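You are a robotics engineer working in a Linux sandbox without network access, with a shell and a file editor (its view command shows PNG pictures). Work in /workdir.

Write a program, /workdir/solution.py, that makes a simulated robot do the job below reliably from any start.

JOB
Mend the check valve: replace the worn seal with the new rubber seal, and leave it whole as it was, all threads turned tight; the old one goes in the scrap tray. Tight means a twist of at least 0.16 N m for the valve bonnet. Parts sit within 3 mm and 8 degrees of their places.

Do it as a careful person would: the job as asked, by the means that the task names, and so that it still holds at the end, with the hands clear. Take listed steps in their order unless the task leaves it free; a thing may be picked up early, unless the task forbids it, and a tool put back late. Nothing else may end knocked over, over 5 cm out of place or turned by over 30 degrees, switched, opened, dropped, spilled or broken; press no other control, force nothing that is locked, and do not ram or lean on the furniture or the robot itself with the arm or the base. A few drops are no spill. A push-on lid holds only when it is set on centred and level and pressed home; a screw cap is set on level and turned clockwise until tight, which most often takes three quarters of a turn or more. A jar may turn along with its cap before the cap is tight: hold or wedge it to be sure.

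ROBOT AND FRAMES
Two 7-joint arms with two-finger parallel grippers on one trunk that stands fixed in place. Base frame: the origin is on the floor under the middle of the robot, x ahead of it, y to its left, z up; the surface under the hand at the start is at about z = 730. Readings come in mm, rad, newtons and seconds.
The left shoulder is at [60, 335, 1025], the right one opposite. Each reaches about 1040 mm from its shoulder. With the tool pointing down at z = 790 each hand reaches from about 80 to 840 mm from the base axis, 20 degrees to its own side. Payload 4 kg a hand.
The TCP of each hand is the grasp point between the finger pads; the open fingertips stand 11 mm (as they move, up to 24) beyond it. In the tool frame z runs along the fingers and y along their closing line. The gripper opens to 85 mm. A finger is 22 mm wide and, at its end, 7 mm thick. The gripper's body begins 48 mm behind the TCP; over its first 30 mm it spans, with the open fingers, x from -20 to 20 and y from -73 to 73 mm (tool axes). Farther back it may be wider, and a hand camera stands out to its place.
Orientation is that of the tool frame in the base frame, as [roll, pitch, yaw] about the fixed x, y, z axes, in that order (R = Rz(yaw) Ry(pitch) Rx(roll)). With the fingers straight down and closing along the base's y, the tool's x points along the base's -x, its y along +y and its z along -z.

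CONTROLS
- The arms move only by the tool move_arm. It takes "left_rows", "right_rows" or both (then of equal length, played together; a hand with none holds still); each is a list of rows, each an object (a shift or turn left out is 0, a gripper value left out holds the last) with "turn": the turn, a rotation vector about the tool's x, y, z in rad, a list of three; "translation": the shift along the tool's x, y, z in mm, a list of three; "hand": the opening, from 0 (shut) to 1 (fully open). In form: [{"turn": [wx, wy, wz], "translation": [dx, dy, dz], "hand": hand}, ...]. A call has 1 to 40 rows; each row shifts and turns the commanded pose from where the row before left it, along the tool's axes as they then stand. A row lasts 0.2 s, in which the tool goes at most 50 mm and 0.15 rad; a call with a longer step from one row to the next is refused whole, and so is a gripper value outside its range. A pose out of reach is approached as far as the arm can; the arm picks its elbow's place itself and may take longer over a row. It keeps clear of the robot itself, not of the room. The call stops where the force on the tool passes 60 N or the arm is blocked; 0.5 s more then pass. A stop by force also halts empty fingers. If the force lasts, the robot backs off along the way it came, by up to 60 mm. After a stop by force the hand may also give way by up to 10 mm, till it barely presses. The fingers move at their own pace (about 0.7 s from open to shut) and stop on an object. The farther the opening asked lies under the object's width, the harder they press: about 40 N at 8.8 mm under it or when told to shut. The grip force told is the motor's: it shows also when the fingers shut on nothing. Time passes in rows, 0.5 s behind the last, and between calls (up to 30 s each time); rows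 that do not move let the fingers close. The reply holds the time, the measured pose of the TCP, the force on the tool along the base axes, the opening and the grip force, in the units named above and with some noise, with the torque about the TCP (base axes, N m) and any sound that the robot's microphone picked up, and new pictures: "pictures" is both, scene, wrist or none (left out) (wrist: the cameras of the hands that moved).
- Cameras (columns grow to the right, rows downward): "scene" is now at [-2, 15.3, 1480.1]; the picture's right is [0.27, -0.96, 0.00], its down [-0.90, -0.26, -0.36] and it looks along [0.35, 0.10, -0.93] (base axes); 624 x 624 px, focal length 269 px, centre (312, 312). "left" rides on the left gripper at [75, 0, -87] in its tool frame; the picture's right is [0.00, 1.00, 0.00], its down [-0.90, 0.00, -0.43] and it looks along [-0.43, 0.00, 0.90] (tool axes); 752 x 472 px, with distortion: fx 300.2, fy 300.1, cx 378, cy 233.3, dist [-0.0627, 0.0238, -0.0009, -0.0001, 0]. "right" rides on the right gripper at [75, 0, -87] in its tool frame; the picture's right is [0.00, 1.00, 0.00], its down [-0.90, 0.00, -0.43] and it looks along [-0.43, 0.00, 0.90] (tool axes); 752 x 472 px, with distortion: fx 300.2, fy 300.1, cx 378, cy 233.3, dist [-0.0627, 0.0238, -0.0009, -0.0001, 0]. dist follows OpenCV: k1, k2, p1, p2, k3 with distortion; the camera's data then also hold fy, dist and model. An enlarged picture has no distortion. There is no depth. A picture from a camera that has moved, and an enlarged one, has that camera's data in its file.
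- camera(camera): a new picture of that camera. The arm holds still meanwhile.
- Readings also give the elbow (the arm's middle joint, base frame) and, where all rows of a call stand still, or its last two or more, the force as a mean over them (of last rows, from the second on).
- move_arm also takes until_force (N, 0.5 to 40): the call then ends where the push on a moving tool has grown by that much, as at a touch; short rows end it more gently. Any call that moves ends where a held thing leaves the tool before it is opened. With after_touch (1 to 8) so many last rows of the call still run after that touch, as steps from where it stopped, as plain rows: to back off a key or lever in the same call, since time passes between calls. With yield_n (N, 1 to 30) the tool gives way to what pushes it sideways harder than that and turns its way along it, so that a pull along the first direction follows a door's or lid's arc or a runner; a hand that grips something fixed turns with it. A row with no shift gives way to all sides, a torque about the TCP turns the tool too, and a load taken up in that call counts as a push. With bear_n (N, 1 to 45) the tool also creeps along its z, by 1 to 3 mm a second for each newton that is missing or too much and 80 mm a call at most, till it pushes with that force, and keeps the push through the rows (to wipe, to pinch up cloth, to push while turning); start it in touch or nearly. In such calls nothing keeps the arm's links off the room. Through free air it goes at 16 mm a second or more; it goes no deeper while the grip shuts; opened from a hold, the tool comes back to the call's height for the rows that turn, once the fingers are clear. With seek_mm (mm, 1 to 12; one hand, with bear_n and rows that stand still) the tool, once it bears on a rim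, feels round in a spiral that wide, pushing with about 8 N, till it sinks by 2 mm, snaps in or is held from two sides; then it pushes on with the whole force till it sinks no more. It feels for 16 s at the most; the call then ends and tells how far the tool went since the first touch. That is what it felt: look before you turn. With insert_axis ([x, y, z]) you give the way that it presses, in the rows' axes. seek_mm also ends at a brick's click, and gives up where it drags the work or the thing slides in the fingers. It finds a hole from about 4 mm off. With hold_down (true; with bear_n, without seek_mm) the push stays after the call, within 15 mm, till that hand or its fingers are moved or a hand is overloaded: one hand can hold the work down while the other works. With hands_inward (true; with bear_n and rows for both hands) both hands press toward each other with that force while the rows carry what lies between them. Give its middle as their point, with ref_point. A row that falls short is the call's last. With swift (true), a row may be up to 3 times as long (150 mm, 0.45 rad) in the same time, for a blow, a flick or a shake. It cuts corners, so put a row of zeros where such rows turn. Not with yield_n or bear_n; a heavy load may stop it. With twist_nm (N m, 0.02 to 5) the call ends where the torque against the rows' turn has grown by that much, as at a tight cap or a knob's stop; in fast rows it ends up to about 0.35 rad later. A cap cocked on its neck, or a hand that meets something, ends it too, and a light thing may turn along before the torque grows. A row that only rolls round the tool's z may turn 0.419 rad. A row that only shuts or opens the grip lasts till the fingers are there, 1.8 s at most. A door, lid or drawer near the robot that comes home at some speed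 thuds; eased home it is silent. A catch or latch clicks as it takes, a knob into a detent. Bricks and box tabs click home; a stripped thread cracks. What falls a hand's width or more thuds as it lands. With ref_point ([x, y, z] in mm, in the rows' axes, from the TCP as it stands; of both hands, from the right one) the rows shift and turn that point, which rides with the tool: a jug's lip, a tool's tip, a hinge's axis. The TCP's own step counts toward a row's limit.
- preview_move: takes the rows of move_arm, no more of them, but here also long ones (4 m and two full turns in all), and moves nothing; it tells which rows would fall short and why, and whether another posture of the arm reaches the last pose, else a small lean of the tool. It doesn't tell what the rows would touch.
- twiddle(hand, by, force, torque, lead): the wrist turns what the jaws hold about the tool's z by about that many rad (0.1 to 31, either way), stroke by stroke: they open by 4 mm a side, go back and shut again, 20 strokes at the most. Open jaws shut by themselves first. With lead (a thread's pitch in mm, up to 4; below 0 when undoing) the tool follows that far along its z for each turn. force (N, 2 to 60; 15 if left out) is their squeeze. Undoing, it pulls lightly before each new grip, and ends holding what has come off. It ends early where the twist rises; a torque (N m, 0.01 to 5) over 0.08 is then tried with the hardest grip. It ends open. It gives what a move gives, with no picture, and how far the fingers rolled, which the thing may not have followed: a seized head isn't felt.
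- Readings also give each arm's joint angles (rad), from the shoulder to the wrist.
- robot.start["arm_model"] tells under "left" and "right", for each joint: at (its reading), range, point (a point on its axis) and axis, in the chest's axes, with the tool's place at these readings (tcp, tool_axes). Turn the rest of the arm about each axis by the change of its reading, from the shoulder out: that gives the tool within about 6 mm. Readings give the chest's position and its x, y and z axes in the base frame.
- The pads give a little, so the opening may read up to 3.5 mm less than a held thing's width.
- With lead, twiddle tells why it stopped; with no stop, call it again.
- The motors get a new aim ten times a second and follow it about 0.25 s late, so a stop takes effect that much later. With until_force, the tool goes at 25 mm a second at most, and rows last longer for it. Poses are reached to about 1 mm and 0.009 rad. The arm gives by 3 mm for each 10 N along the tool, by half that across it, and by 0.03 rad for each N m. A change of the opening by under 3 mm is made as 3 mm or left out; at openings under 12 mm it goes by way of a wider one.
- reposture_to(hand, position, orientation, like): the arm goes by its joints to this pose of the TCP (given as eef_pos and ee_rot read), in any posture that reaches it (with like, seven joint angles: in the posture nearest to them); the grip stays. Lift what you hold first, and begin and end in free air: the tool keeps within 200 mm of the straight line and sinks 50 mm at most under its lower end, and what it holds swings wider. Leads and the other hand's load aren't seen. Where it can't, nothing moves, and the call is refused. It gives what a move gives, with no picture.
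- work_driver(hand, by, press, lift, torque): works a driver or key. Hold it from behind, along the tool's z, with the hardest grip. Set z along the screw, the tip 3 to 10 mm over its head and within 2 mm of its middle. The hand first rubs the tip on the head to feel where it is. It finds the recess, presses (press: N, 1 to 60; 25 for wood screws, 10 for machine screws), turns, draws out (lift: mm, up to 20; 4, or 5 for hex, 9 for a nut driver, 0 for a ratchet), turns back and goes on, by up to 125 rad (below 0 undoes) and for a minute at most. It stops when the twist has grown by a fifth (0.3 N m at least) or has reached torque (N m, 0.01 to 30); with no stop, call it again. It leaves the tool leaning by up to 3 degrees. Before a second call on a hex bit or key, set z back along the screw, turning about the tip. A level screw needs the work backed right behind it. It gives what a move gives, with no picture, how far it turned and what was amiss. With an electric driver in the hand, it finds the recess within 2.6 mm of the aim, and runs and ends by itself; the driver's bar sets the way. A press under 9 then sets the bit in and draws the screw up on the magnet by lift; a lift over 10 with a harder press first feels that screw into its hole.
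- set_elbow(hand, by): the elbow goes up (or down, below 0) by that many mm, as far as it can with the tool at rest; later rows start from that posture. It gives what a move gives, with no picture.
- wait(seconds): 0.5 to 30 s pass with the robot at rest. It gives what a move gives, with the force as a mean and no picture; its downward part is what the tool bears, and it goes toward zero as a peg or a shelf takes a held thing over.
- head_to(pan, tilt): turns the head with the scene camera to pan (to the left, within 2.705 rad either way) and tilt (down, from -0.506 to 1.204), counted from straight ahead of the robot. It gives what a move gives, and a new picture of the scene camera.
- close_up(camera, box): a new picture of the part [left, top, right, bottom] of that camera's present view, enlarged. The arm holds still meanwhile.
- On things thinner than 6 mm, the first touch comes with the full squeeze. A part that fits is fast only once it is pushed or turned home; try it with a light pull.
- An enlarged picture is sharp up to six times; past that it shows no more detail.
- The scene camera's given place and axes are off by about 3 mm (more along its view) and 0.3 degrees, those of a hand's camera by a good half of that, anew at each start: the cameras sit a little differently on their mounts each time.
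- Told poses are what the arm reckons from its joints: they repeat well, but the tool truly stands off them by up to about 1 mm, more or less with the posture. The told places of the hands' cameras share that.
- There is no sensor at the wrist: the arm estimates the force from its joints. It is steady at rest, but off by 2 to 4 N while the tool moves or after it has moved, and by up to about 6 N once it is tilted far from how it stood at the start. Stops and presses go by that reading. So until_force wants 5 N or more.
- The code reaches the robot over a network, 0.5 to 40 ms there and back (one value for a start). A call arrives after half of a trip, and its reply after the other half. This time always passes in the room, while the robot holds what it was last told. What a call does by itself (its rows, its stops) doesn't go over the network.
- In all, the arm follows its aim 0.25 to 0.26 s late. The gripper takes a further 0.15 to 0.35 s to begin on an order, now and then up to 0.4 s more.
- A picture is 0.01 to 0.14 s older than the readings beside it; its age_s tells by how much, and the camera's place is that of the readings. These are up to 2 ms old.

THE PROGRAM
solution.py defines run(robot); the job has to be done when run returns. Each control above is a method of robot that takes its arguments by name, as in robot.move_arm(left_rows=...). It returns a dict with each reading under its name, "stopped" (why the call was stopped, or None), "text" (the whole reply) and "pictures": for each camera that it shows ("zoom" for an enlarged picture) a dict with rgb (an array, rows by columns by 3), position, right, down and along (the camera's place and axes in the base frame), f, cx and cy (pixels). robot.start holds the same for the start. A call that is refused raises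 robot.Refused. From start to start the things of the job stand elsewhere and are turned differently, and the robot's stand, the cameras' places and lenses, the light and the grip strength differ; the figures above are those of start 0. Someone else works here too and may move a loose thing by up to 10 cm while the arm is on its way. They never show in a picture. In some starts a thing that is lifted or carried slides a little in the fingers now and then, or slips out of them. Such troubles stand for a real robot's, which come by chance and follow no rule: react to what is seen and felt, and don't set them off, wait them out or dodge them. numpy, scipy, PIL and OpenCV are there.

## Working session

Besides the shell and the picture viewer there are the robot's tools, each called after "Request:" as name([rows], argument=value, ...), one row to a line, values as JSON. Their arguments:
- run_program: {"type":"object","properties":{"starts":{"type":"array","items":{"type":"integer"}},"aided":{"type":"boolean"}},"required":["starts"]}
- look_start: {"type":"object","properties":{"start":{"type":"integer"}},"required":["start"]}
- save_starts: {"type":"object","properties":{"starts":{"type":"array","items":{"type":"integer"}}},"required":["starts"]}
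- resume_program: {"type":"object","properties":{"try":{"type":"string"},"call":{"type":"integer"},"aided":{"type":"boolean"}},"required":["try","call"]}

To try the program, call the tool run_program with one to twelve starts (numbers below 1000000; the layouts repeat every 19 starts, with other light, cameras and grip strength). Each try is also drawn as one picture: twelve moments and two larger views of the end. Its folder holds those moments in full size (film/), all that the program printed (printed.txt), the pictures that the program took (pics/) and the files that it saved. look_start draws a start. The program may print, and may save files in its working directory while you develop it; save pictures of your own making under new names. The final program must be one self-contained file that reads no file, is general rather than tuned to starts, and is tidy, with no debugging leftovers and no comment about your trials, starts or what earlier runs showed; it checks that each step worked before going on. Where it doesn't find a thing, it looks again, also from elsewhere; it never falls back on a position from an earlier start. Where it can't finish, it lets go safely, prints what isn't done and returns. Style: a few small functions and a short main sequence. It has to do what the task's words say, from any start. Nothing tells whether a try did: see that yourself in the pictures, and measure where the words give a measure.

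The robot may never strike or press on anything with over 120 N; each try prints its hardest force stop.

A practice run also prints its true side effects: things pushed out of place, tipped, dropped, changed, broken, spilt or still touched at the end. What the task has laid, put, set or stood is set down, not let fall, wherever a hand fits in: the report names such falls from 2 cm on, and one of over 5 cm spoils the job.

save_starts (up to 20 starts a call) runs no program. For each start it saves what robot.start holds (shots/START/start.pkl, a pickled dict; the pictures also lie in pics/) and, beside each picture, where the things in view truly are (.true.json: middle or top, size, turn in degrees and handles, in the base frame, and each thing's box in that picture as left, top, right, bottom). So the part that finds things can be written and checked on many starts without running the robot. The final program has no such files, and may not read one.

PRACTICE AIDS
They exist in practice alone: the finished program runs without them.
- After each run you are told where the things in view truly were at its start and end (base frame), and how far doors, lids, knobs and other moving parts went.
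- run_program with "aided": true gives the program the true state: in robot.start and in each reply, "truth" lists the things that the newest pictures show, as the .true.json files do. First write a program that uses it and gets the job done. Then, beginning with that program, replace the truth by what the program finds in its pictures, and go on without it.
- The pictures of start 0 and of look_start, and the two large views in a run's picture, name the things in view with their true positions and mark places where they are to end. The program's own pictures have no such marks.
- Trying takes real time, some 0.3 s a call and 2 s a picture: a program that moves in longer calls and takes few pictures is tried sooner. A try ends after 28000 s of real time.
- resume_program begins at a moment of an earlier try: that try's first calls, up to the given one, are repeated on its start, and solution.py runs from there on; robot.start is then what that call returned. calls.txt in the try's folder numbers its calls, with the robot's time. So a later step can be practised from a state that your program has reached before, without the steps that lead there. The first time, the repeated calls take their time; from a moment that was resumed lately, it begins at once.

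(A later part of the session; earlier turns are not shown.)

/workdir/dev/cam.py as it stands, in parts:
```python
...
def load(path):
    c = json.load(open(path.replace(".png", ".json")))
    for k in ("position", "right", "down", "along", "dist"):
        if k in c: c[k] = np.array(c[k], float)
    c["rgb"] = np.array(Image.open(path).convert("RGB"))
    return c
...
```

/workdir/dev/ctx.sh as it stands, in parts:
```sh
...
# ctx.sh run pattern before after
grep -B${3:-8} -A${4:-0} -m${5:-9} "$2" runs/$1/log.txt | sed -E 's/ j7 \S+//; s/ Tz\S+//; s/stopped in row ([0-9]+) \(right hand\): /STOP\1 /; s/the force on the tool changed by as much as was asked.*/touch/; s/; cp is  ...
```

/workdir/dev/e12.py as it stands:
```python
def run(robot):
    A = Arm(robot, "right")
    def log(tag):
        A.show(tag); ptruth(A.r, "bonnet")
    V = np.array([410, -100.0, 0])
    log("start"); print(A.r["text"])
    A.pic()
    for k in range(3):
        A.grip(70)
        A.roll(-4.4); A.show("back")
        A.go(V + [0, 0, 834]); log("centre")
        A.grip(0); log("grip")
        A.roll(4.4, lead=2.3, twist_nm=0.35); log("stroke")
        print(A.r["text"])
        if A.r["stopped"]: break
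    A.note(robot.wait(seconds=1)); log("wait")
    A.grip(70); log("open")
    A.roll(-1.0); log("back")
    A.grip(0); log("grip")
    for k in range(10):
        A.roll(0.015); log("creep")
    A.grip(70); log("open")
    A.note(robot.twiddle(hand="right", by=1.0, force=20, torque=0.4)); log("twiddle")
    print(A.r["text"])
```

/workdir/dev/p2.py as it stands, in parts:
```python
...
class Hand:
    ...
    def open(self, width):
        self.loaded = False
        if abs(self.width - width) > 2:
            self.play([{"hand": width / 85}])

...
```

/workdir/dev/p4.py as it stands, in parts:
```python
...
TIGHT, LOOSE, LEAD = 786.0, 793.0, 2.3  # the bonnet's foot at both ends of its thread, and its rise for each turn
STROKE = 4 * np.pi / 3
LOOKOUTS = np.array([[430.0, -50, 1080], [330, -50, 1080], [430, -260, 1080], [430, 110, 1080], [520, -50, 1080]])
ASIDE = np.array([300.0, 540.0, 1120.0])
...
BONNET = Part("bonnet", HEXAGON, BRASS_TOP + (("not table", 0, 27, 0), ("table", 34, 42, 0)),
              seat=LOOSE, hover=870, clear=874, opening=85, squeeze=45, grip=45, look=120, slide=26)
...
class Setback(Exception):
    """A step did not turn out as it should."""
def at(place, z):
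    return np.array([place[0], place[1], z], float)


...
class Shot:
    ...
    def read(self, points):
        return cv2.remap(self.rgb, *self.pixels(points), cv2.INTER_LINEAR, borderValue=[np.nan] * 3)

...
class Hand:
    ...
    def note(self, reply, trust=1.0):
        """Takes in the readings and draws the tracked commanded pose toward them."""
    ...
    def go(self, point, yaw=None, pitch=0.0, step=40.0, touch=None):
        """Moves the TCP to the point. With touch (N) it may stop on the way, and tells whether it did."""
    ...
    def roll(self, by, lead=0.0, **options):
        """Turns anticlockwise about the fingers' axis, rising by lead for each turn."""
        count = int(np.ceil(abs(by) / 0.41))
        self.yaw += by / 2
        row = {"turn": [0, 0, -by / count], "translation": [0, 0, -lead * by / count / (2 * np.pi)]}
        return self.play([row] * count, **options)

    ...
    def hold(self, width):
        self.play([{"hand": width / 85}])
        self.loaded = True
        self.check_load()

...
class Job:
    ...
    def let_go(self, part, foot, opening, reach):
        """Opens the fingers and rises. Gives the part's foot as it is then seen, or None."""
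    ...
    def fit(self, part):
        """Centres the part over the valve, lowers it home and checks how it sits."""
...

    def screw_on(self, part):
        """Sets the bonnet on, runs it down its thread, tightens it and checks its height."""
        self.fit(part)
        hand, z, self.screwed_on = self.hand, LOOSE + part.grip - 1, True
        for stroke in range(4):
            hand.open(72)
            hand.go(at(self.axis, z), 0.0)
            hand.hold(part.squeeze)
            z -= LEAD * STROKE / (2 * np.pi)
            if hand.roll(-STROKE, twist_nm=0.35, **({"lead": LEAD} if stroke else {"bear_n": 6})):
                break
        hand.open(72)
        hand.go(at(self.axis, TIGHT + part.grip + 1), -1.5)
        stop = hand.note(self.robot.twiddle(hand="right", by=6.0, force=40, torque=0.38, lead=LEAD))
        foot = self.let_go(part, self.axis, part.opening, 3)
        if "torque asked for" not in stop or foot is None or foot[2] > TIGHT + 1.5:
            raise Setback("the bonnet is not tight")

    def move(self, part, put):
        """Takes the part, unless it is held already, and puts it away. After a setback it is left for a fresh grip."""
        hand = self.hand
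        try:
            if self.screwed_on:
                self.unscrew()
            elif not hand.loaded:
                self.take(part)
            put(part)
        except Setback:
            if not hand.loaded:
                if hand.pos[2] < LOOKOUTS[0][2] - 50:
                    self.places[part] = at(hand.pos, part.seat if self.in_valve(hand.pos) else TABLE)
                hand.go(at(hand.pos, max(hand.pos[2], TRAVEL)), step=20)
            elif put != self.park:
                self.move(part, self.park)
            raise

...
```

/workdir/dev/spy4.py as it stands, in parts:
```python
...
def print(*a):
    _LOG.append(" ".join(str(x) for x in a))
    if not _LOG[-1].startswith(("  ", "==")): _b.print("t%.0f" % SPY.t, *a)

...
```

View /workdir/runs/031_start3008/film.png

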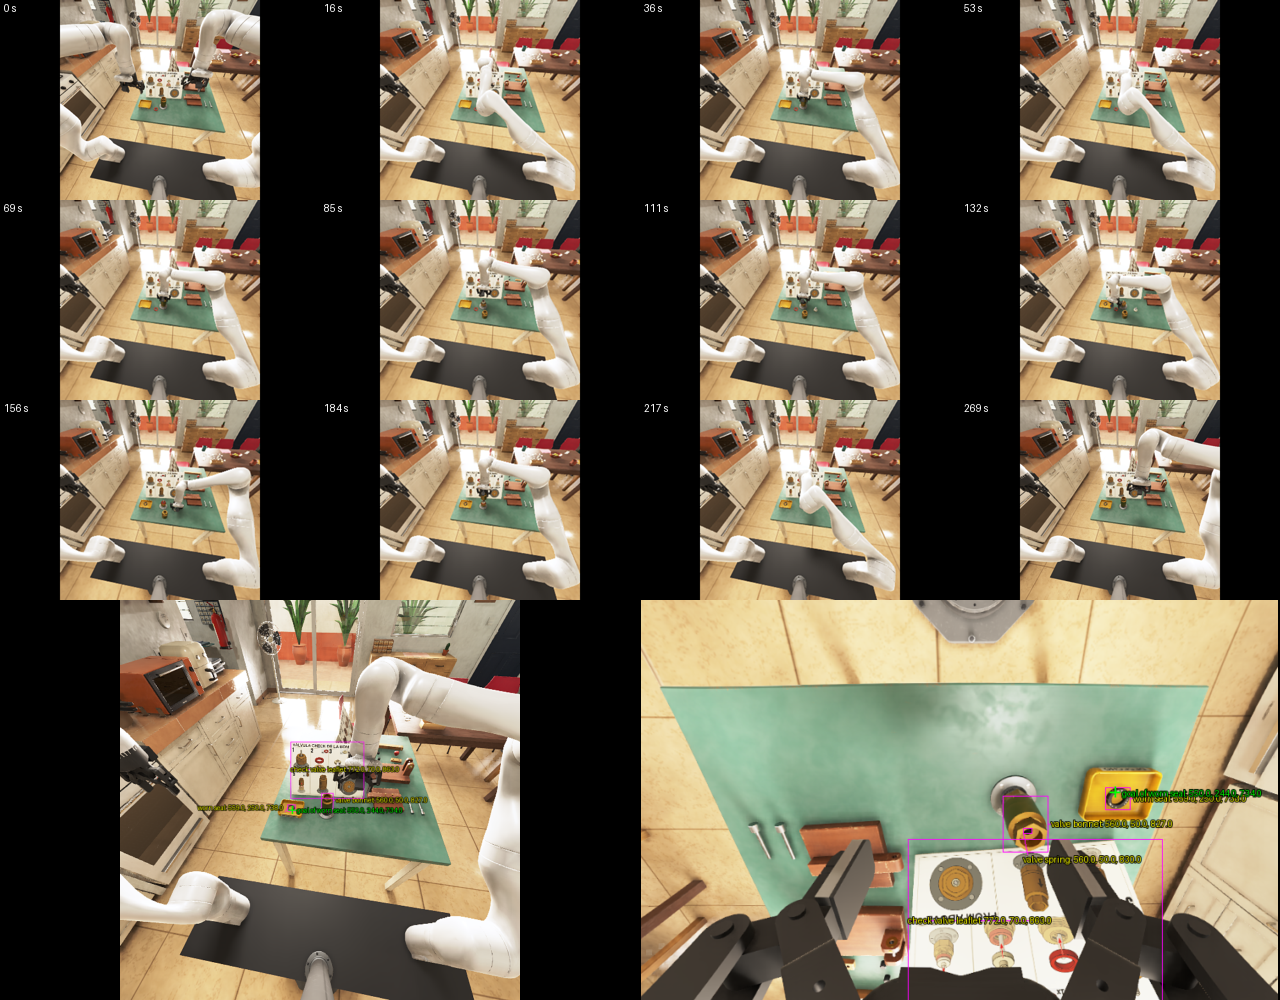

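```bash
cd /workdir && for f in $(grep -l "~ scrap tray \[550.0, 24[58]" runs/*/log.txt); do echo $f; grep -B9 -A4 "~ scrap tray \[550.0, 24[58]" $f | sed -E 's/ j7 \S+//; s/ Tz\S+//; s/stopped in row ([0-9]+) \(right hand\): /STOP\1 /; s/the force on the tool changed by as much as was asked.*/touch/' | cut -c1-190 | head -24; done; cat dev/p4.py dev/spy4.py > solution.py
```

```text
runs/020_start6/log.txt
  [78] mv  t119.4 p[554.2, 251.8, 873.5] yaw-0.02 F[0.2, 0.6, -0.4] w27.4/9.3 
        ~ worn seal [559.0, 256.0, 851.0] yaw -89.0 tilt 16 [839.0, 864.0] rel [  4.8   4.2 -22.5]
  [79] mv  t120.7 p[554.3, 251.5, 789.2] yaw-0.04 F[-0.8, 0.7, -1.0] w27.4/9.5 
        ~ worn seal [559.0, 256.0, 767.0] yaw -90.0 tilt 16 [755.0, 780.0] rel [  4.7   4.5 -22.2]
  [80] mv {'until_force': 8} t123.3 p[555.4, 252.0, 762.8] yaw-0.05 F[-1.3, -0.7, 0.3] w27.4/9.1 STOP9 touch
        ~ worn seal [560.0, 256.0, 741.0] yaw -91.0 tilt 12 [732.0, 750.0] rel [  4.6   4.  -21.8]
        ~ scrap tray [550.0, 251.0, 744.0] yaw -90.0 tilt 0 [730.0, 758.0] rel [ -5.4  -1.  -18.8]
  [81] mv  t124.6 p[554.1, 251.2, 762.6] yaw-0.05 F[-1.4, 0.5, -1.4] w48.6/0.2 
        ~ worn seal [559.0, 253.0, 738.0] yaw -91.0 tilt 0 [734.0, 743.0] rel [  4.9   1.8 -24.6]
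        ~ scrap tray [550.0, 248.0, 744.0] yaw -90.0 tilt 0 [730.0, 758.0] rel [ -4.1  -3.2 -18.6]
  [82] mv  t125.7 p[552.2, 250.4, 877.8] yaw-0.07 F[-1.6, -0.7, -1.6] w48.6/0.0 
  [83] close_up  
      > fit worn seal guess [554.2 251.3 734. ] -> [557.9 253.6 734.3] q1.00 col1.00
  [84] mv  t126.5 p[552.1, 250.5, 907.5] yaw-0.09 F[-0.2, 0.1, -1.0] w48.6/0.0 
runs/021_start101/log.txt
        ~ worn seal [556.0, 254.0, 850.0] yaw -91.0 tilt 15 [837.0, 862.0] 
  [78] mv  t118.2 p[553.5, 251.3, 873.2] yaw-0.02 F[1.0, -0.4, -1.9] w26.9/10.7 
        ~ worn seal [558.0, 256.0, 852.0] yaw -91.0 tilt 16 [839.0, 864.0] rel [  4.5   4.7 -21.2]
  [79] mv  t119.6 p[553.9, 251.5, 789.6] yaw-0.02 F[-0.3, -0.8, -0.4] w26.9/10.6 
        ~ worn seal [558.0, 256.0, 768.0] yaw -91.0 tilt 16 [756.0, 780.0] rel [  4.1   4.5 -21.6]
  [80] mv {'until_force': 8} t122.0 p[554.2, 251.8, 762.6] yaw-0.02 F[-0.8, -1.7, 6.7] w26.9/11.0 
        ~ worn seal [558.0, 256.0, 741.0] yaw -91.0 tilt 12 [731.0, 751.0] rel [  3.8   4.2 -21.6]
  [81] mv  t123.5 p[554.1, 251.7, 762.4] yaw-0.02 F[1.5, 0.1, -0.5] w48.3/0.1 
        ~ worn seal [558.0, 252.0, 738.0] yaw -90.0 tilt 0 [734.0, 743.0] rel [  3.9   0.3 -24.4]
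        ~ scrap tray [550.0, 245.0, 744.0] yaw -90.0 tilt 0 [730.0, 758.0] rel [ -4.1  -6.7 -18.4]
  [82] mv  t124.6 p[553.3, 250.3, 875.8] yaw-0.02 F[2.0, 0.2, -1.7] w48.0/0.1 
        ~ worn seal [558.0, 253.0, 738.0] yaw -91.0 tilt 0 [734.0, 743.0] 
  [83] close_up  
      > fit worn seal guess [553.7 251.4 734. ] -> [557.6 252.4 734. ] q0.93 col0.99
```

Request:
run_program(starts=[3008,3011], aided=true)

```text
start 3008: the program ran to its end; ended at 398 s after 252 calls; force stops 0; side effects: none; picture: runs/032_start3008/film.png
truly, at the start (base frame, mm): rubber seal middle [509.0, 123.0, 734.0], turned 52.0 degrees; valve spring middle [560.0, 50.0, 830.0], turned -90.0 degrees; valve bonnet middle [560.0, 50.0, 827.0], turned -90.0 degrees; scrap top [550.0, 250.0, 734.0], turned -90.0 degrees; scrap tray middle [550.0, 250.0, 744.0], turned -90.0 degrees
truly, at the end (base frame, mm): rubber seal middle [560.0, 50.0, 802.0], turned 64.0 degrees; valve spring middle [560.0, 50.0, 830.0], turned -90.0 degrees; valve bonnet middle [560.0, 50.0, 827.0], turned 151.0 degrees; worn seal middle [558.0, 250.0, 738.0], turned -88.0 degrees; scrap top [550.0, 244.0, 734.0], turned -90.0 degrees; check valve leaflet middle [772.0, 70.0, 863.0], turned -86.0 degrees
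t175 Setback: the bonnet has moved
t253 Setback: the bonnet is not tight
t398 The valve is mended.

start 3011: the program ran to its end; ended at 261 s after 190 calls; force stops 0; side effects: none; picture: runs/032_start3011/film.png
truly, at the start (base frame, mm): rubber seal middle [428.0, 92.0, 734.0], turned 108.0 degrees; valve spring middle [410.0, 0.0, 830.0], turned -90.0 degrees; valve bonnet middle [410.0, 0.0, 827.0], turned -90.0 degrees; scrap top [400.0, 200.0, 734.0], turned -90.0 degrees; scrap tray middle [400.0, 200.0, 744.0], turned -90.0 degrees; check valve leaflet middle [609.0, 31.0, 863.0], turned -86.0 degrees; press lid middle [544.0, -316.0, 759.0], turned 4.0 degrees
truly, at the end (base frame, mm): rubber seal middle [411.0, 0.0, 802.0], turned 165.0 degrees; valve disc middle [409.0, 0.0, 816.0], turned -90.0 degrees; valve spring middle [409.0, 0.0, 830.0], turned -90.0 degrees; valve bonnet middle [410.0, 0.0, 827.0], turned 26.0 degrees; worn seal middle [402.0, 200.0, 738.0], turned -90.0 degrees; scrap top [400.0, 200.0, 734.0], turned -90.0 degrees; check valve leaflet middle [609.0, 31.0, 863.0], turned -86.0 degrees; scrap tray middle [400.0, 200.0, 744.0], turned -90.0 degrees
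t261 The valve is mended.
```

```bash
cd /workdir && cp dev/p4.py solution.py; grep -B62 "not tight" runs/032_start3008/log.txt | sed -E 's/ j7 \S+//; s/stopped in row ([0-9]+) \(right hand\): /STOP\1 /; s/the force on the tool changed by as much as was asked.*/touch/; s/; cp is now the measured one//' | cut -c1-290; echo ......; grep -A8 "twiddle" runs/032_start3008/log.txt | tail -9 | cut -c1-260;  echo ....; grep -B7 -A2 "~ scrap tray \[550.0, 24" runs/032_start3008/log.txt | cut -c1-170
```

```text
  [145] mv  t172.4 p[439.0, 11.6, 911.6] yaw-0.00 F[1.4, 0.8, 0.7] Tz-0.01 w85.3/0.0 
  [146] mv  t173.3 p[439.2, 12.5, 849.4] yaw-0.00 F[1.5, 0.7, 1.2] Tz-0.05 w85.3/0.1 
        ~ valve bonnet [423.0, 56.0, 770.0] yaw 30.0 tilt 0 [730.0, 811.0] 
  [147] close_up  
      > fit bonnet guess [438.7 11.4 730.0] -> [445.5 16.7 730.9] q0.12 col0.25
  [148] mv  t174.7 p[439.5, 12.6, 912.0] yaw-0.00 F[1.1, 0.7, -0.1] Tz-0.03 w85.3/0.0 
        ~ valve bonnet [414.0, 80.0, 770.0] yaw 30.0 tilt 0 [730.0, 811.0] 
Setback: the bonnet has moved
  [149] mv  t175.4 p[439.2, 13.0, 911.7] yaw-0.00 F[1.1, 0.6, 0.2] Tz-0.01 w85.3/0.0 
  [150] close_up  
      > fit bonnet guess [439.2 12.5 730.0] -> [437.8 12.5 730.0] q0.00 col0.00
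  [151] camera  
  [152] close_up  
      > fit bonnet guess [407.9 74.6 730.0] -> [412.6 79.6 730.0] q0.82 col0.78
  [153] mv  t177.7 p[412.4, 79.2, 910.6] yaw-0.00 F[1.2, 0.3, -0.6] Tz0.07 w85.3/0.1 
  [154] camera  
  [155] mv  t178.5 p[412.5, 79.5, 911.9] yaw-0.00 F[0.9, 0.4, 0.1] Tz-0.05 w85.3/0.1 
  [156] mv  t179.4 p[412.0, 80.3, 849.8] yaw-0.00 F[-1.0, -0.4, 1.2] Tz0.11 w85.3/0.1 
  [157] close_up  
      > fit bonnet guess [412.6 79.6 730.0] -> [412.8 79.5 729.9] q0.91 col1.00
  [158] mv  t180.3 p[413.4, 79.2, 850.1] yaw-0.00 F[-0.1, 0.0, 1.1] Tz0.13 w85.3/0.1 
  [159] mv {'until_force': 12} t184.0 p[412.6, 79.3, 774.4] yaw-0.00 F[0.4, -0.3, 0.6] Tz0.27 w85.3/0.0 
  [160] mv  t185.5 p[412.6, 79.2, 774.8] yaw0.00 F[-0.4, -1.2, 0.4] Tz0.23 w58.1/41.9 
        ~ valve bonnet [414.0, 80.0, 770.0] yaw 31.0 tilt 0 [730.0, 811.0] rel [ 1.4  0.8 -4.8]
  [161] mv  t187.2 p[413.2, 79.5, 919.1] yaw0.00 F[2.1, 1.0, -1.6] Tz0.09 w58.1/42.0 
        ~ valve bonnet [415.0, 80.0, 915.0] yaw 31.0 tilt 0 [875.0, 955.0] rel [ 1.8  0.5 -4.1]
  [162] mv  t189.1 p[558.5, 49.7, 918.4] yaw0.00 F[1.7, 0.0, -2.2] Tz0.03 w58.1/42.4 
        ~ valve bonnet [560.0, 49.0, 914.0] yaw 31.0 tilt 0 [873.0, 955.0] rel [ 1.5 -0.7 -4.4]
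  [163] mv {'until_force': 10} t189.8 p[558.6, 49.3, 914.6] yaw-0.00 F[1.4, -0.7, -1.7] Tz0.12 w58.1/41.6 
        ~ valve bonnet [560.0, 49.0, 910.0] yaw 31.0 tilt 1 [869.0, 951.0] rel [ 1.4 -0.3 -4.6]
  [164] close_up  
      > fit bonnet guess [558.6 49.3 869.6] -> [559.1 49.6 869.6] q0.63 col0.54
  [165] mv  t190.7 p[558.5, 49.5, 914.9] yaw-0.00 F[1.5, -0.7, -1.7] Tz0.12 w58.1/41.9 
        ~ valve bonnet [560.0, 49.0, 911.0] yaw 31.0 tilt 0 [870.0, 951.0] rel [ 1.5 -0.5 -3.9]
  [166] mv {'until_force': 10} t195.7 p[558.5, 50.4, 837.8] yaw-0.00 F[1.0, 1.5, -2.3] Tz-0.01 w58.1/42.1 STOP21 touch
        ~ valve bonnet [560.0, 50.0, 833.0] yaw 31.0 tilt 0 [793.0, 874.0] rel [ 1.5 -0.4 -4.8]
  [167] mv  t196.8 p[558.8, 49.6, 837.9] yaw-0.00 F[0.8, -0.6, 0.7] Tz0.06 w85.3/0.0 
  [168] mv  t197.8 p[558.2, 49.2, 913.1] yaw0.00 F[1.9, -0.7, 1.5] Tz-0.06 w85.3/0.1 
  [169] close_up  
      > fit bonnet guess [558.8 49.8 793.0] -> [558.5 49.9 792.8] q0.91 col1.00
  [170] mv  t198.6 p[558.2, 49.2, 911.4] yaw0.00 F[1.8, -0.5, 1.1] Tz0.01 w85.3/0.1 
  [171] mv  t199.8 p[558.2, 49.2, 911.3] yaw0.00 F[1.7, -0.4, 1.3] Tz0.00 w72.4/0.0 
  [172] mv  t200.7 p[558.8, 49.8, 837.9] yaw0.00 F[1.2, -0.2, 2.5] Tz-0.07 w72.4/0.0 
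  [173] mv  t202.0 p[558.8, 50.2, 837.4] yaw0.00 F[1.5, 2.1, 2.1] Tz-0.01 w58.1/41.9 
  [174] mv {'twist_nm': 0.35, 'bear_n': 6} t208.7 p[558.9, 50.3, 835.4] yaw2.09 F[2.0, 1.9, 5.4] Tz0.24 w57.5/41.6 
        ~ valve bonnet [560.0, 50.0, 832.0] yaw 152.0 tilt 0 [791.0, 872.0] rel [ 1.1 -0.3 -3.4]
  [175] mv  t210.3 p[558.9, 50.2, 835.4] yaw2.09 F[1.3, 0.2, 1.0] Tz0.12 w72.4/0.0 
  [176] mv  t214.7 p[559.2, 49.0, 832.7] yaw0.00 F[0.6, -0.3, -0.1] Tz0.13 w72.4/0.0 
  [177] mv  t215.4 p[558.1, 49.1, 833.4] yaw-0.00 F[1.2, 0.0, -0.8] Tz-0.12 w72.4/0.0 
  [178] mv  t216.7 p[558.3, 50.4, 834.1] yaw-0.00 F[2.2, 2.8, -0.3] Tz-0.18 w58.3/42.1 
  [179] mv {'twist_nm': 0.35} t220.8 p[559.7, 50.7, 833.1] yaw-2.44 F[0.1, 0.6, 2.0] Tz0.19 w58.3/41.5 STOP7 the torque grew by the amount asked
        ~ valve bonnet [560.0, 50.0, 831.0] yaw 12.0 tilt 0 [791.0, 871.0] rel [ 0.3 -0.7 -2.1]
  [180] mv  t221.9 p[559.7, 50.6, 833.0] yaw-2.43 F[0.5, 0.1, 0.4] Tz0.12 w72.1/0.1 
  [181] mv  t223.9 p[558.8, 49.6, 831.9] yaw-1.50 F[0.8, -0.5, -0.3] Tz0.05 w72.1/0.1 
  [182] twiddle {'by': 6.0, 'force': 40, 'torque': 0.38, 'lead': 2.3} t247.6 p[559.6, 49.7, 829.8] yaw1.93 F[1.2, -0.8, 1.6] Tz0.08 w73.2/0.0 fingers rolled: 6.004 | strokes: 3
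        ~ valve bonnet [560.0, 50.0, 829.0] yaw 31.0 tilt 0 [788.0, 869.0] rel [ 0.4  0.3 -0.8]
  [183] mv  t248.7 p[559.6, 49.7, 829.8] yaw1.93 F[1.1, -0.8, 1.6] Tz0.08 w85.3/0.0 
  [184] mv  t250.3 p[558.6, 49.8, 905.4] yaw1.93 F[1.3, 1.5, 1.1] Tz0.08 w85.3/0.0 
  [185] close_up  
      > fit bonnet guess [558.8 49.8 786.0] -> [558.8 49.7 788.2] q0.93 col1.00
  [186] mv  t251.1 p[558.7, 49.8, 910.9] yaw1.93 F[1.5, 0.7, 1.3] Tz-0.16 w85.3/0.0 
  [187] mv  t252.6 p[558.5, 50.0, 911.9] yaw1.93 F[1.5, 0.6, 1.4] Tz-0.09 w85.3/0.0 
Setback: the bonnet is not tight
......
  [245] twiddle {'by': 6.0, 'force': 40, 'torque': 0.38, 'lead': 2.3} t388.9 p[558.6, 50.0, 829.8] yaw-2.72 F[2.2, -0.4, 1.8] Tz0.13 w72.9/0.1 j7 -0.55 fingers rolled: 2.217 | strokes: 3 | stopped: the twist at the wrist rose to the torque asked for
        ~ valve bonnet [560.0, 50.0, 827.0] yaw 151.0 tilt 0 [786.0, 867.0] rel [ 1.4  0.  -2.8]
  [246] mv  t390.1 p[558.6, 50.0, 829.8] yaw-2.72 F[2.2, -0.2, 1.9] Tz0.14 w85.3/0.0 j7 -0.55 
  [247] mv  t390.9 p[558.8, 50.0, 906.9] yaw-2.72 F[0.5, 1.0, 1.4] Tz0.19 w85.3/0.0 j7 -0.50 
  [248] close_up  
      > fit bonnet guess [558.8 49.8 786.0] -> [558.4 49.6 785.1] q0.97 col1.00
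  [249] mv  t391.7 p[559.1, 49.9, 912.3] yaw-2.72 F[0.3, 0.5, 1.8] Tz-0.13 w85.3/0.2 j7 -0.50 
== withdraw
  [250] mv  t392.4 p[559.1, 49.7, 911.8] yaw-2.72 F[0.2, 0.4, 1.8] Tz-0.14 w85.3/0.0 j7 -0.50 
....
        ~ worn seal [558.0, 254.0, 850.0] yaw -89.0 tilt 16 [838.0, 863.0] rel [  5.3   4.3 -22.9]
  [88] mv  t120.1 p[553.4, 250.1, 790.5] yaw-0.02 F[1.5, -0.2, 0.3] Tz0.05 w26.7/10.1 j7 1.92 
        ~ worn seal [559.0, 255.0, 768.0] yaw -89.0 tilt 16 [756.0, 780.0] rel [  5.6   4.9 -22.5]
  [89] mv {'until_force': 8} t122.5 p[553.6, 250.1, 762.1] yaw-0.02 F[2.9, -0.7, 6.2] Tz0.28 w27.3/10.7 j7 1.90 
        ~ worn seal [559.0, 255.0, 740.0] yaw -89.0 tilt 9 [732.0, 748.0] rel [  5.4   4.9 -22.1]
  [90] mv  t124.0 p[553.4, 249.8, 762.0] yaw-0.02 F[2.3, -0.9, 0.9] Tz0.31 w48.3/0.1 j7 1.90 
        ~ worn seal [558.0, 250.0, 738.0] yaw -88.0 tilt 0 [734.0, 743.0] rel [  4.6   0.2 -24. ]
        ~ scrap tray [550.0, 244.0, 744.0] yaw -90.0 tilt 0 [730.0, 758.0] rel [ -3.4  -5.8 -18. ]
  [91] mv  t124.9 p[551.8, 249.6, 809.2] yaw-0.02 F[2.9, -0.4, 1.1] Tz0.26 w48.3/0.1 j7 1.92 
  [92] close_up  
```

```bash
cd /workdir && grep -n "twiddle\|twist_nm" dev/e*.py dev/p1.py dev/p2.py dev/lib*.py | cut -c1-200; grep -l "twiddle\|twist" runs/*/printed.txt | head -20; python3 - <<'E'
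import json,glob,numpy as np
for r in ('031_start3011','032_start3011'):
    o=[]
    for f in sorted(glob.glob(f'runs/{r}/pics/*_zoom.json'))[-6:]:
        c=json.load(open(f)); p=c['position']
        o.append((f[-13:-10], round(p[2]), round(np.degrees(np.arctan2(-c['right'][0],c['right'][1])))))
    print(r,o)
E
```

```text
dev/e1.py:20:    r = A.note(robot.twiddle(hand="right", by=-3.0, force=30, torque=1.0, lead=-2)); print(r["text"])
dev/e1.py:22:    r = A.note(robot.twiddle(hand="right", by=-20.0, force=30, torque=1.0, lead=-2)); print(r["text"])
dev/e11.py:40:        A.roll(by, bear_n=6, twist_nm=0.4); total += by; log("stroke %.2f" % total)
dev/e12.py:13:        A.roll(4.4, lead=2.3, twist_nm=0.35); log("stroke")
dev/e12.py:23:    A.note(robot.twiddle(hand="right", by=1.0, force=20, torque=0.4)); log("twiddle")
dev/e13.py:7:        A.note(robot.twiddle(hand="right", by=0.6, force=20, torque=tq)); log("twiddle %.2f" % tq)
dev/e14.py:192:        stop = hand.roll(-STROKE, lead=PITCH, twist_nm=0.35) if stroke else hand.roll(-STROKE, bear_n=6, twist_nm=0.35)
dev/e14.py:199:    hand.note(hand.robot.twiddle(hand="right", by=2.0, force=40, torque=0.38, lead=PITCH))
dev/e2.py:6:    r = A.note(robot.twiddle(hand="right", by=-12.0, force=30, torque=1.0, lead=-2.2)); print(r["text"]); print({k:v for k,v in r.items() if not k.startswith(("left","right","text","truth"
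dev/p1.py:192:        stop = hand.roll(-STROKE, lead=PITCH, twist_nm=0.35) if stroke else hand.roll(-STROKE, bear_n=6, twist_nm=0.35)
dev/p1.py:199:    hand.note(hand.robot.twiddle(hand="right", by=2.0, force=40, torque=0.38, lead=PITCH))
dev/p2.py:451:            if hand.roll(-STROKE, twist_nm=0.35, **({"lead": PITCH} if stroke else {"bear_n": 6})):
dev/p2.py:455:        stop = hand.note(self.robot.twiddle(hand="right", by=6.0, force=40, torque=0.38, lead=PITCH))
runs/015_start7/printed.txt
runs/016_start7/printed.txt
runs/017_start0/printed.txt
runs/017_start13/printed.txt
031_start3011 [('164', 1000, 0), ('168', 999, 0), ('173', 938, -23), ('181', 1003, 0), ('187', 1001, 0), ('219', 995, -163)]
032_start3011 [('164', 1000, 0), ('168', 1000, 0), ('173', 938, 0), ('181', 1003, 0), ('187', 1001, 0), ('219', 994, -159)]
```

```bash
cd /workdir && cat dev/e13.py; sed -n 5,30p dev/e12.py; for r in 015_start7 016_start7; do echo == $r; cut -c1-260 runs/$r/printed.txt | tail -32; done
```

```text
def run(robot):
    A = Arm(robot, "right")
    def log(tag):
        A.show(tag); ptruth(A.r, "bonnet")
    A.pic()
    for tq in (0.4, 0.55, 0.8):
        A.note(robot.twiddle(hand="right", by=0.6, force=20, torque=tq)); log("twiddle %.2f" % tq)
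    A.grip(0); log("grip")
    for k in range(14):
        A.roll(-0.03); log("undo")
    V = np.array([410, -100.0, 0])
    log("start"); print(A.r["text"])
    A.pic()
    for k in range(3):
        A.grip(70)
        A.roll(-4.4); A.show("back")
        A.go(V + [0, 0, 834]); log("centre")
        A.grip(0); log("grip")
        A.roll(4.4, lead=2.3, twist_nm=0.35); log("stroke")
        print(A.r["text"])
        if A.r["stopped"]: break
    A.note(robot.wait(seconds=1)); log("wait")
    A.grip(70); log("open")
    A.roll(-1.0); log("back")
    A.grip(0); log("grip")
    for k in range(10):
        A.roll(0.015); log("creep")
    A.grip(70); log("open")
    A.note(robot.twiddle(hand="right", by=1.0, force=20, torque=0.4)); log("twiddle")
    print(A.r["text"])
== 015_start7
   truth valve bonnet [410.0, -100.0, 827.0] yaw -84.0 tilt 0 [786.0, 867.0]
creep t 167.4 p [409.4, -100.3, 833.3] rot [3.14, -0.002, -2.634] F [2.1, -1.7, 3.8] T [0.14, -0.09, 0.23] w 58.5 23.1 j7 2.026 stop None []
   truth valve bonnet [410.0, -100.0, 827.0] yaw -84.0 tilt 0 [786.0, 867.0]
open t 169.0 p [409.4, -100.3, 833.3] rot [3.14, -0.002, -2.634] F [-1.0, 0.0, 0.5] T [-0.07, -0.14, 0.08] w 70.3 0.0 j7 2.026 stop None []
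   truth valve bonnet [410.0, -100.0, 827.0] yaw -84.0 tilt 0 [786.0, 867.0]
twiddle t 182.3 p [409.2, -100.1, 833.3] rot [3.14, -0.009, -2.951] F [-0.3, -0.3, -0.4] T [-0.07, 0.06, -0.04] w 73.3 0.0 j7 1.747 stop the twist at the wrist rose to the torque asked for ['fingers rolled: 0.209', 'strokes: 2']
   truth valve bonnet [410.0, -100.0, 827.0] yaw -90.0 tilt 0 [786.0, 867.0]
time: 182.3
left_eef_pos: [300.0, 539.5, 1119.9]
left_ee_rot: [3.142, 0.002, 3.141]
left_force: [-1.6, 0.2, 0.6]
left_mean force: [-1.43, -0.02, 0.68]
left_wrist_torque: [-0.15, -0.21, -0.02]
left_width: 85.1
left_finger_force: 0.1
left_joint angles: [-1.765, 0.674, -1.95, 1.587, 0.637, 1.789, 3.025]
left_elbow: [-4.0, 581.1, 1357.0]
right_eef_pos: [409.2, -100.1, 833.3]
right_ee_rot: [3.14, -0.009, -2.951]
right_force: [-0.3, -0.3, -0.4]
right_mean force: [-0.6, -0.36, -0.39]
right_wrist_torque: [-0.07, 0.06, -0.04]
right_width: 73.3
right_finger_force: 0.0
right_joint angles: [-0.168, 1.073, -1.382, 1.871, 1.122, 1.267, 1.747]
right_elbow: [420.0, -402.1, 1231.0]
chest position: [-0.1, 0.0, 1024.8]
chest axes: [[1.0, 0.0, 0.0], [0.0, 1.0, 0.0], [0.0, 0.0, 1.0]]
head pan, tilt: [-0.283, 1.038]
fingers rolled: 0.209
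strokes: 2
stopped: the twist at the wrist rose to the torque asked for
== 016_start7
twiddle 0.80 t 214.8 p [410.7, -99.6, 833.8] rot [-3.138, 0.0, 2.105] F [0.4, 0.5, 0.4] T [-0.27, 0.23, 0.04] w 73.6 0.1 j7 0.922 stop None ['fingers rolled: 0.593', 'strokes: 1']
   truth valve bonnet [410.0, -100.0, 827.0] yaw -90.0 tilt 0 [786.0, 867.0]
grip t 216.6 p [410.4, -99.8, 833.8] rot [-3.137, 0.0, 2.105] F [0.6, -0.7, 1.2] T [-0.05, 0.28, 0.08] w 58.1 22.8 j7 0.922 stop None []
   truth valve bonnet [410.0, -100.0, 827.0] yaw -90.0 tilt 0 [786.0, 867.0]
undo t 217.3 p [410.5, -100.0, 833.9] rot [-3.136, 0.002, 2.131] F [0.4, -0.1, 0.1] T [-0.14, 0.19, -0.05] w 57.7 22.5 j7 0.944 stop None []
   truth valve bonnet [410.0, -100.0, 827.0] yaw -90.0 tilt 0 [786.0, 867.0]
undo t 218.1 p [410.4, -99.8, 834.0] rot [-3.138, 0.002, 2.16] F [-0.1, 1.6, -0.1] T [-0.26, 0.05, -0.06] w 57.7 21.8 j7 0.965 stop None []
   truth valve bonnet [410.0, -100.0, 827.0] yaw -90.0 tilt 0 [786.0, 867.0]
undo t 218.8 p [410.4, -99.9, 834.0] rot [-3.138, -0.002, 2.185] F [0.8, 0.5, 0.0] T [-0.22, 0.22, -0.32] w 57.7 22.1 j7 0.99 stop None []
   truth valve bonnet [410.0, -100.0, 827.0] yaw -89.0 tilt 0 [786.0, 867.0]
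undo t 219.5 p [410.4, -99.9, 834.0] rot [-3.138, -0.002, 2.22] F [-0.5, 1.2, -0.8] T [-0.23, 0.0, -0.14] w 57.7 22.2 j7 1.018 stop None []
   truth valve bonnet [410.0, -100.0, 827.0] yaw -87.0 tilt 0 [786.0, 867.0]
undo t 220.3 p [410.4, -99.9, 834.0] rot [-3.138, -0.002, 2.25] F [0.1, 0.8, -0.9] T [-0.29, 0.07, -0.3] w 57.7 21.9 j7 1.042 stop None []
   truth valve bonnet [410.0, -100.0, 827.0] yaw -85.0 tilt 0 [786.0, 867.0]
undo t 221.0 p [410.4, -99.8, 834.0] rot [-3.138, -0.002, 2.283] F [0.5, -1.0, 0.1] T [-0.05, 0.32, -0.35] w 57.7 21.6 j7 1.068 stop None []
   truth valve bonnet [410.0, -100.0, 827.0] yaw -83.0 tilt 0 [786.0, 867.0]
undo t 221.7 p [410.4, -99.8, 834.1] rot [-3.138, -0.002, 2.313] F [0.7, 0.5, -1.2] T [-0.2, 0.14, -0.28] w 57.7 22.0 j7 1.093 stop None []
   truth valve bonnet [410.0, -100.0, 827.0] yaw -81.0 tilt 0 [786.0, 867.0]
undo t 222.5 p [410.4, -99.8, 834.1] rot [-3.138, -0.002, 2.34] F [0.2, -0.9, -0.7] T [0.18, 0.28, -0.31] w 57.7 22.3 j7 1.115 stop None []
   truth valve bonnet [410.0, -100.0, 827.0] yaw -80.0 tilt 0 [786.0, 867.0]
undo t 223.2 p [410.4, -99.8, 834.1] rot [-3.138, -0.002, 2.37] F [-0.1, 0.0, -0.4] T [0.1, 0.18, -0.09] w 57.7 21.6 j7 1.14 stop None []
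   truth valve bonnet [410.0, -100.0, 827.0] yaw -78.0 tilt 0 [786.0, 867.0]
undo t 223.9 p [410.4, -99.8, 834.1] rot [-3.138, -0.002, 2.403] F [0.2, -0.4, -0.1] T [-0.05, 0.24, -0.32] w 57.7 21.7 j7 1.166 stop None []
   truth valve bonnet [410.0, -100.0, 827.0] yaw -76.0 tilt 0 [786.0, 867.0]
undo t 224.7 p [410.4, -99.8, 834.1] rot [-3.138, -0.002, 2.433] F [0.0, -1.2, 0.6] T [0.25, 0.19, -0.17] w 57.7 22.1 j7 1.19 stop None []
   truth valve bonnet [410.0, -100.0, 827.0] yaw -74.0 tilt 0 [786.0, 867.0]
undo t 225.4 p [410.4, -99.8, 834.1] rot [-3.138, -0.002, 2.464] F [-1.2, -1.3, 0.7] T [0.22, -0.01, -0.19] w 57.7 21.4 j7 1.215 stop None []
   truth valve bonnet [410.0, -100.0, 827.0] yaw -73.0 tilt 0 [786.0, 867.0]
undo t 226.1 p [410.3, -99.8, 834.1] rot [-3.138, -0.002, 2.491] F [0.2, -1.1, 0.2] T [0.16, 0.08, -0.22] w 57.7 22.2 j7 1.237 stop None []
   truth valve bonnet [410.0, -100.0, 827.0] yaw -71.0 tilt 0 [786.0, 867.0]
undo t 227.0 p [410.4, -99.9, 834.1] rot [-3.138, -0.005, 2.525] F [-0.5, -0.7, -0.7] T [0.29, -0.19, -0.15] w 57.7 22.2 j7 1.269 stop None []
   truth valve bonnet [410.0, -100.0, 827.0] yaw -69.0 tilt 0 [786.0, 867.0]
```

```bash
cd /workdir && python3 - <<'E'
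import re,glob
for f in sorted(glob.glob('runs/0[23][0-9]*/log.txt')):
    L=open(f).read().split('\n')
    idx=[i for i,l in enumerate(L) if 'twiddle' in l]
    if not idx: continue
    i=idx[-1]
    b=[k for k in range(i) if 'bear_n' in L[k]]
    if not b: continue
    yaw=lambda ls:[float(re.search(r'yaw (\S+)',l)[1]) for l in ls if '~ valve bonnet' in l]
    y0=yaw(L[:b[-1]]); y1=yaw(L)
    if not y0: continue
    g=re.search(r'w\S+/(\S+)',L[b[-1]])[1]
    print(f.split('/')[1], 'on',y0[-1],'end',y1[-1],'short %.0f'%((y1[-1]-y0[-1]+180)%360-180),'grip',g, re.search(r'fingers rolled.*',L[i])[0][:40])
E
grep -A1 "^creep\|^stroke\|^wait" runs/015_start7/printed.txt | grep -v "^--" | sed -E 's/ p \[.*rot/ rot/; s/F \[[^]]*\]//; s/j7.*//' | paste - - | cut -c1-170; grep -A1 "^twiddle" runs/016_start7/printed.txt | cut -c1-260
```

```text
020_start6 on 29.0 end 32.0 short 3 grip 26.7 fingers rolled: 2.199 | strokes: 3 | sto
020_start7 on 26.0 end 25.0 short -1 grip 23.1 fingers rolled: 2.286 | strokes: 3 | sto
020_start9 on 28.0 end 28.0 short 0 grip 26.6 fingers rolled: 2.321 | strokes: 3 | sto
021_start101 on 50.0 end 52.0 short 2 grip 43.5 fingers rolled: 2.077 | strokes: 3 | sto
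021_start103 on 33.0 end 31.0 short -2 grip 20.8 fingers rolled: 2.182 | strokes: 3 | sto
021_start104 on 27.0 end 27.0 short 0 grip 38.9 fingers rolled: 2.321 | strokes: 3 | sto
021_start106 on 27.0 end 26.0 short -1 grip 40.0 fingers rolled: 2.269 | strokes: 3 | sto
021_start107 on 27.0 end 26.0 short -1 grip 27.6 fingers rolled: 2.321 | strokes: 3 | sto
021_start108 on 30.0 end 32.0 short 2 grip 35.5 fingers rolled: 2.077 | strokes: 3 | sto
021_start109 on 27.0 end 31.0 short 4 grip 30.9 fingers rolled: 2.077 | strokes: 3 | sto
021_start110 on 27.0 end 26.0 short -1 grip 30.1 fingers rolled: 2.286 | strokes: 3 | sto
021_start111 on 28.0 end 29.0 short 1 grip 34.6 fingers rolled: 2.042 | strokes: 3 | sto
026_start102 on 27.0 end 27.0 short 0 grip 28.6 fingers rolled: 2.217 | strokes: 3 | sto
026_start105 on 28.0 end 27.0 short -1 grip 35.9 fingers rolled: 2.059 | strokes: 3 | sto
026_start200 on 28.0 end 27.0 short -1 grip 19.9 fingers rolled: 2.251 | strokes: 3 | sto
026_start201 on 28.0 end 28.0 short 0 grip 41.6 fingers rolled: 2.164 | strokes: 3 | sto
026_start203 on 27.0 end 26.0 short -1 grip 35.6 fingers rolled: 2.182 | strokes: 3 | sto
026_start204 on 31.0 end 32.0 short 1 grip 35.5 fingers rolled: 2.059 | strokes: 3 | sto
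026_start205 on 27.0 end 26.0 short -1 grip 24.0 fingers rolled: 2.356 | strokes: 3 | sto
026_start211 on 33.0 end 31.0 short -2 grip 42.7 fingers rolled: 2.129 | strokes: 3 | sto
026_start26 on 29.0 end 29.0 short 0 grip 43.8 fingers rolled: 2.094 | strokes: 3 | sto
026_start92 on 31.0 end 30.0 short -1 grip 43.0 fingers rolled: 2.147 | strokes: 3 | sto
028_start100 on 56.0 end 56.0 short 0 grip 32.9 fingers rolled: 1.693 | strokes: 3 | sto
030_start100 on 28.0 end 27.0 short -1 grip 32.4 fingers rolled: 2.234 | strokes: 3 | sto
030_start110 on 26.0 end 28.0 short 2 grip 29.3 fingers rolled: 2.164 | strokes: 3 | sto
030_start202 on 30.0 end 29.0 short -1 grip 37.3 fingers rolled: 2.129 | strokes: 3 | sto
030_start203 on 27.0 end 26.0 short -1 grip 35.8 fingers rolled: 2.182 | strokes: 3 | sto
030_start211 on 29.0 end 28.0 short -1 grip 42.8 fingers rolled: 2.234 | strokes: 3 | sto
030_start222 on 27.0 end 29.0 short 2 grip 32.6 fingers rolled: 2.059 | strokes: 3 | sto
030_start225 on 28.0 end 28.0 short 0 grip 26.4 fingers rolled: 2.269 | strokes: 3 | sto
030_start300 on 28.0 end 27.0 short -1 grip 37.0 fingers rolled: 2.356 | strokes: 3 | sto
030_start301 on 33.0 end 32.0 short -1 grip 43.9 fingers rolled: 2.147 | strokes: 3 | sto
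030_start302 on 28.0 end 28.0 short 0 grip 29.6 fingers rolled: 2.356 | strokes: 3 | sto
030_start303 on 31.0 end 29.0 short -2 grip 26.5 fingers rolled: 2.234 | strokes: 3 | sto
030_start304 on 27.0 end 26.0 short -1 grip 34.5 fingers rolled: 2.304 | strokes: 3 | sto
032_start3008 on 149.0 end 151.0 short 2 grip 41.8 fingers rolled: 2.217 | strokes: 3 | sto
032_start3011 on 27.0 end 26.0 short -1 grip 39.4 fingers rolled: 2.129 | strokes: 3 | sto
stroke t 144.8 rot [-3.136, -0.004, -1.1]  T [0.05, 0.24, 0.12] w 57.7 22.3 	   truth valve bonnet [410.0, -100.0, 827.0] yaw -51.0 tilt 0 [786.0, 867.0]
stroke t 154.2 rot [-3.138, -0.004, 2.784]  T [-0.04, -0.08, -0.23] w 57.7 21.4 	   truth valve bonnet [410.0, -100.0, 827.0] yaw -77.0 tilt 0 [786.0, 867.0]
wait t 155.7 rot [-3.138, -0.007, 2.784]  T [-0.15, -0.02, -0.28] w 57.7 21.1 	   truth valve bonnet [410.0, -100.0, 827.0] yaw -77.0 tilt 0 [786.0, 867.0]
creep t 160.7 rot [3.138, -0.003, -2.501]  T [0.15, -0.04, 0.16] w 58.5 23.1 	   truth valve bonnet [410.0, -100.0, 827.0] yaw -77.0 tilt 0 [786.0, 867.0]
creep t 161.5 rot [3.14, -0.001, -2.515]  T [0.3, 0.14, 0.16] w 58.5 23.1 	   truth valve bonnet [410.0, -100.0, 827.0] yaw -78.0 tilt 0 [786.0, 867.0]
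creep t 162.2 rot [3.14, 0.0, -2.529]  T [0.28, 0.13, 0.14] w 58.5 22.9 	   truth valve bonnet [410.0, -100.0, 827.0] yaw -79.0 tilt 0 [786.0, 867.0]
creep t 162.9 rot [3.14, -0.002, -2.548]  T [0.03, 0.23, 0.27] w 58.5 23.0 	   truth valve bonnet [410.0, -100.0, 827.0] yaw -80.0 tilt 0 [786.0, 867.0]
creep t 163.7 rot [3.14, -0.002, -2.56]  T [-0.13, 0.16, 0.32] w 58.5 22.9 	   truth valve bonnet [410.0, -100.0, 827.0] yaw -80.0 tilt 0 [786.0, 867.0]
creep t 164.4 rot [3.14, 0.0, -2.573]  T [-0.02, 0.21, 0.23] w 58.5 23.0 	   truth valve bonnet [410.0, -100.0, 827.0] yaw -81.0 tilt 0 [786.0, 867.0]
creep t 165.1 rot [3.14, -0.002, -2.59]  T [-0.07, 0.04, 0.38] w 58.5 22.5 	   truth valve bonnet [410.0, -100.0, 827.0] yaw -82.0 tilt 0 [786.0, 867.0]
creep t 166.0 rot [3.14, -0.003, -2.606]  T [0.25, -0.12, 0.29] w 58.5 22.9 	   truth valve bonnet [410.0, -100.0, 827.0] yaw -83.0 tilt 0 [786.0, 867.0]
creep t 166.7 rot [3.14, -0.002, -2.622]  T [0.14, -0.03, 0.32] w 58.5 22.8 	   truth valve bonnet [410.0, -100.0, 827.0] yaw -84.0 tilt 0 [786.0, 867.0]
creep t 167.4 rot [3.14, -0.002, -2.634]  T [0.14, -0.09, 0.23] w 58.5 23.1 	   truth valve bonnet [410.0, -100.0, 827.0] yaw -84.0 tilt 0 [786.0, 867.0]
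strokes: 2	stopped: the twist at the wrist rose to the torque asked for
twiddle 0.40 t 194.0 p [409.0, -100.1, 832.8] rot [3.14, -0.007, -2.951] F [-0.8, -1.0, -0.6] T [0.03, -0.07, -0.06] w 72.5 0.0 j7 1.751 stop the twist at the wrist rose to the torque asked for ['fingers rolled: 0.017', 'strokes: 2']
   truth valve bonnet [410.0, -100.0, 827.0] yaw -90.0 tilt 0 [786.0, 867.0]
twiddle 0.55 t 208.4 p [409.5, -99.4, 832.9] rot [-3.14, -0.002, 2.707] F [0.3, -0.7, -0.2] T [0.04, 0.03, 0.04] w 72.5 0.2 j7 1.346 stop None ['fingers rolled: 0.593', 'strokes: 2']
   truth valve bonnet [410.0, -100.0, 827.0] yaw -90.0 tilt 0 [786.0, 867.0]
twiddle 0.80 t 214.8 p [410.7, -99.6, 833.8] rot [-3.138, 0.0, 2.105] F [0.4, 0.5, 0.4] T [-0.27, 0.23, 0.04] w 73.6 0.1 j7 0.922 stop None ['fingers rolled: 0.593', 'strokes: 1']
   truth valve bonnet [410.0, -100.0, 827.0] yaw -90.0 tilt 0 [786.0, 867.0]
```

```bash
cd /workdir && cp dev/p4.py dev/p5.py && python3 - <<'E'
s=open('dev/p5.py').read()
old=s[s.index("    def screw_on(self, part):"):s.index("    def move(self, part, put):")]
new='''    def screw_on(self, part):
        """Sets the bonnet on, runs it down its thread and tightens it."""
        self.fit(part)
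        hand, z, self.screwed_on = self.hand, LOOSE + part.grip - 1, True
        for stroke in range(4):
            hand.open(72)
            hand.go(at(self.axis, z), 0.0)
            hand.hold(part.squeeze)
            z -= LEAD * STROKE / (2 * np.pi)
            if hand.roll(-STROKE, twist_nm=0.35, **({"lead": LEAD} if stroke else {"bear_n": 6})):
                break
        hand.open(72)
        self.tighten()

    def tighten(self):
        """Twists the bonnet till the torque is felt twice, since it is only an estimate, and checks its height."""
        hand, felt = self.hand, 0
        hand.go(at(self.axis, TIGHT + BONNET.grip + 1), -1.5)
        for _ in range(5):
            stop = hand.note(self.robot.twiddle(hand="right", by=6.0, force=40, torque=TORQUE, lead=LEAD))
            felt += "torque asked for" in stop
            if felt == 2:
                break
        foot = self.let_go(BONNET, self.axis, BONNET.opening, 3)
        if not felt or foot is None or foot[2] > TIGHT + 1.5:
            raise Setback("the bonnet is not tight")

'''
s=s.replace(old,new)
s=s.replace("STROKE = 4 * np.pi / 3\n","STROKE, TORQUE = 4 * np.pi / 3, 0.38  # one swing of the wrist in rad, and the last twist in N m\n")
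open('dev/p5.py','w').write(s)
E
cat dev/p5.py dev/spy4.py > solution.py; python3 -c "import ast;ast.parse(open('solution.py').read())"
```

```text
(no output)
```

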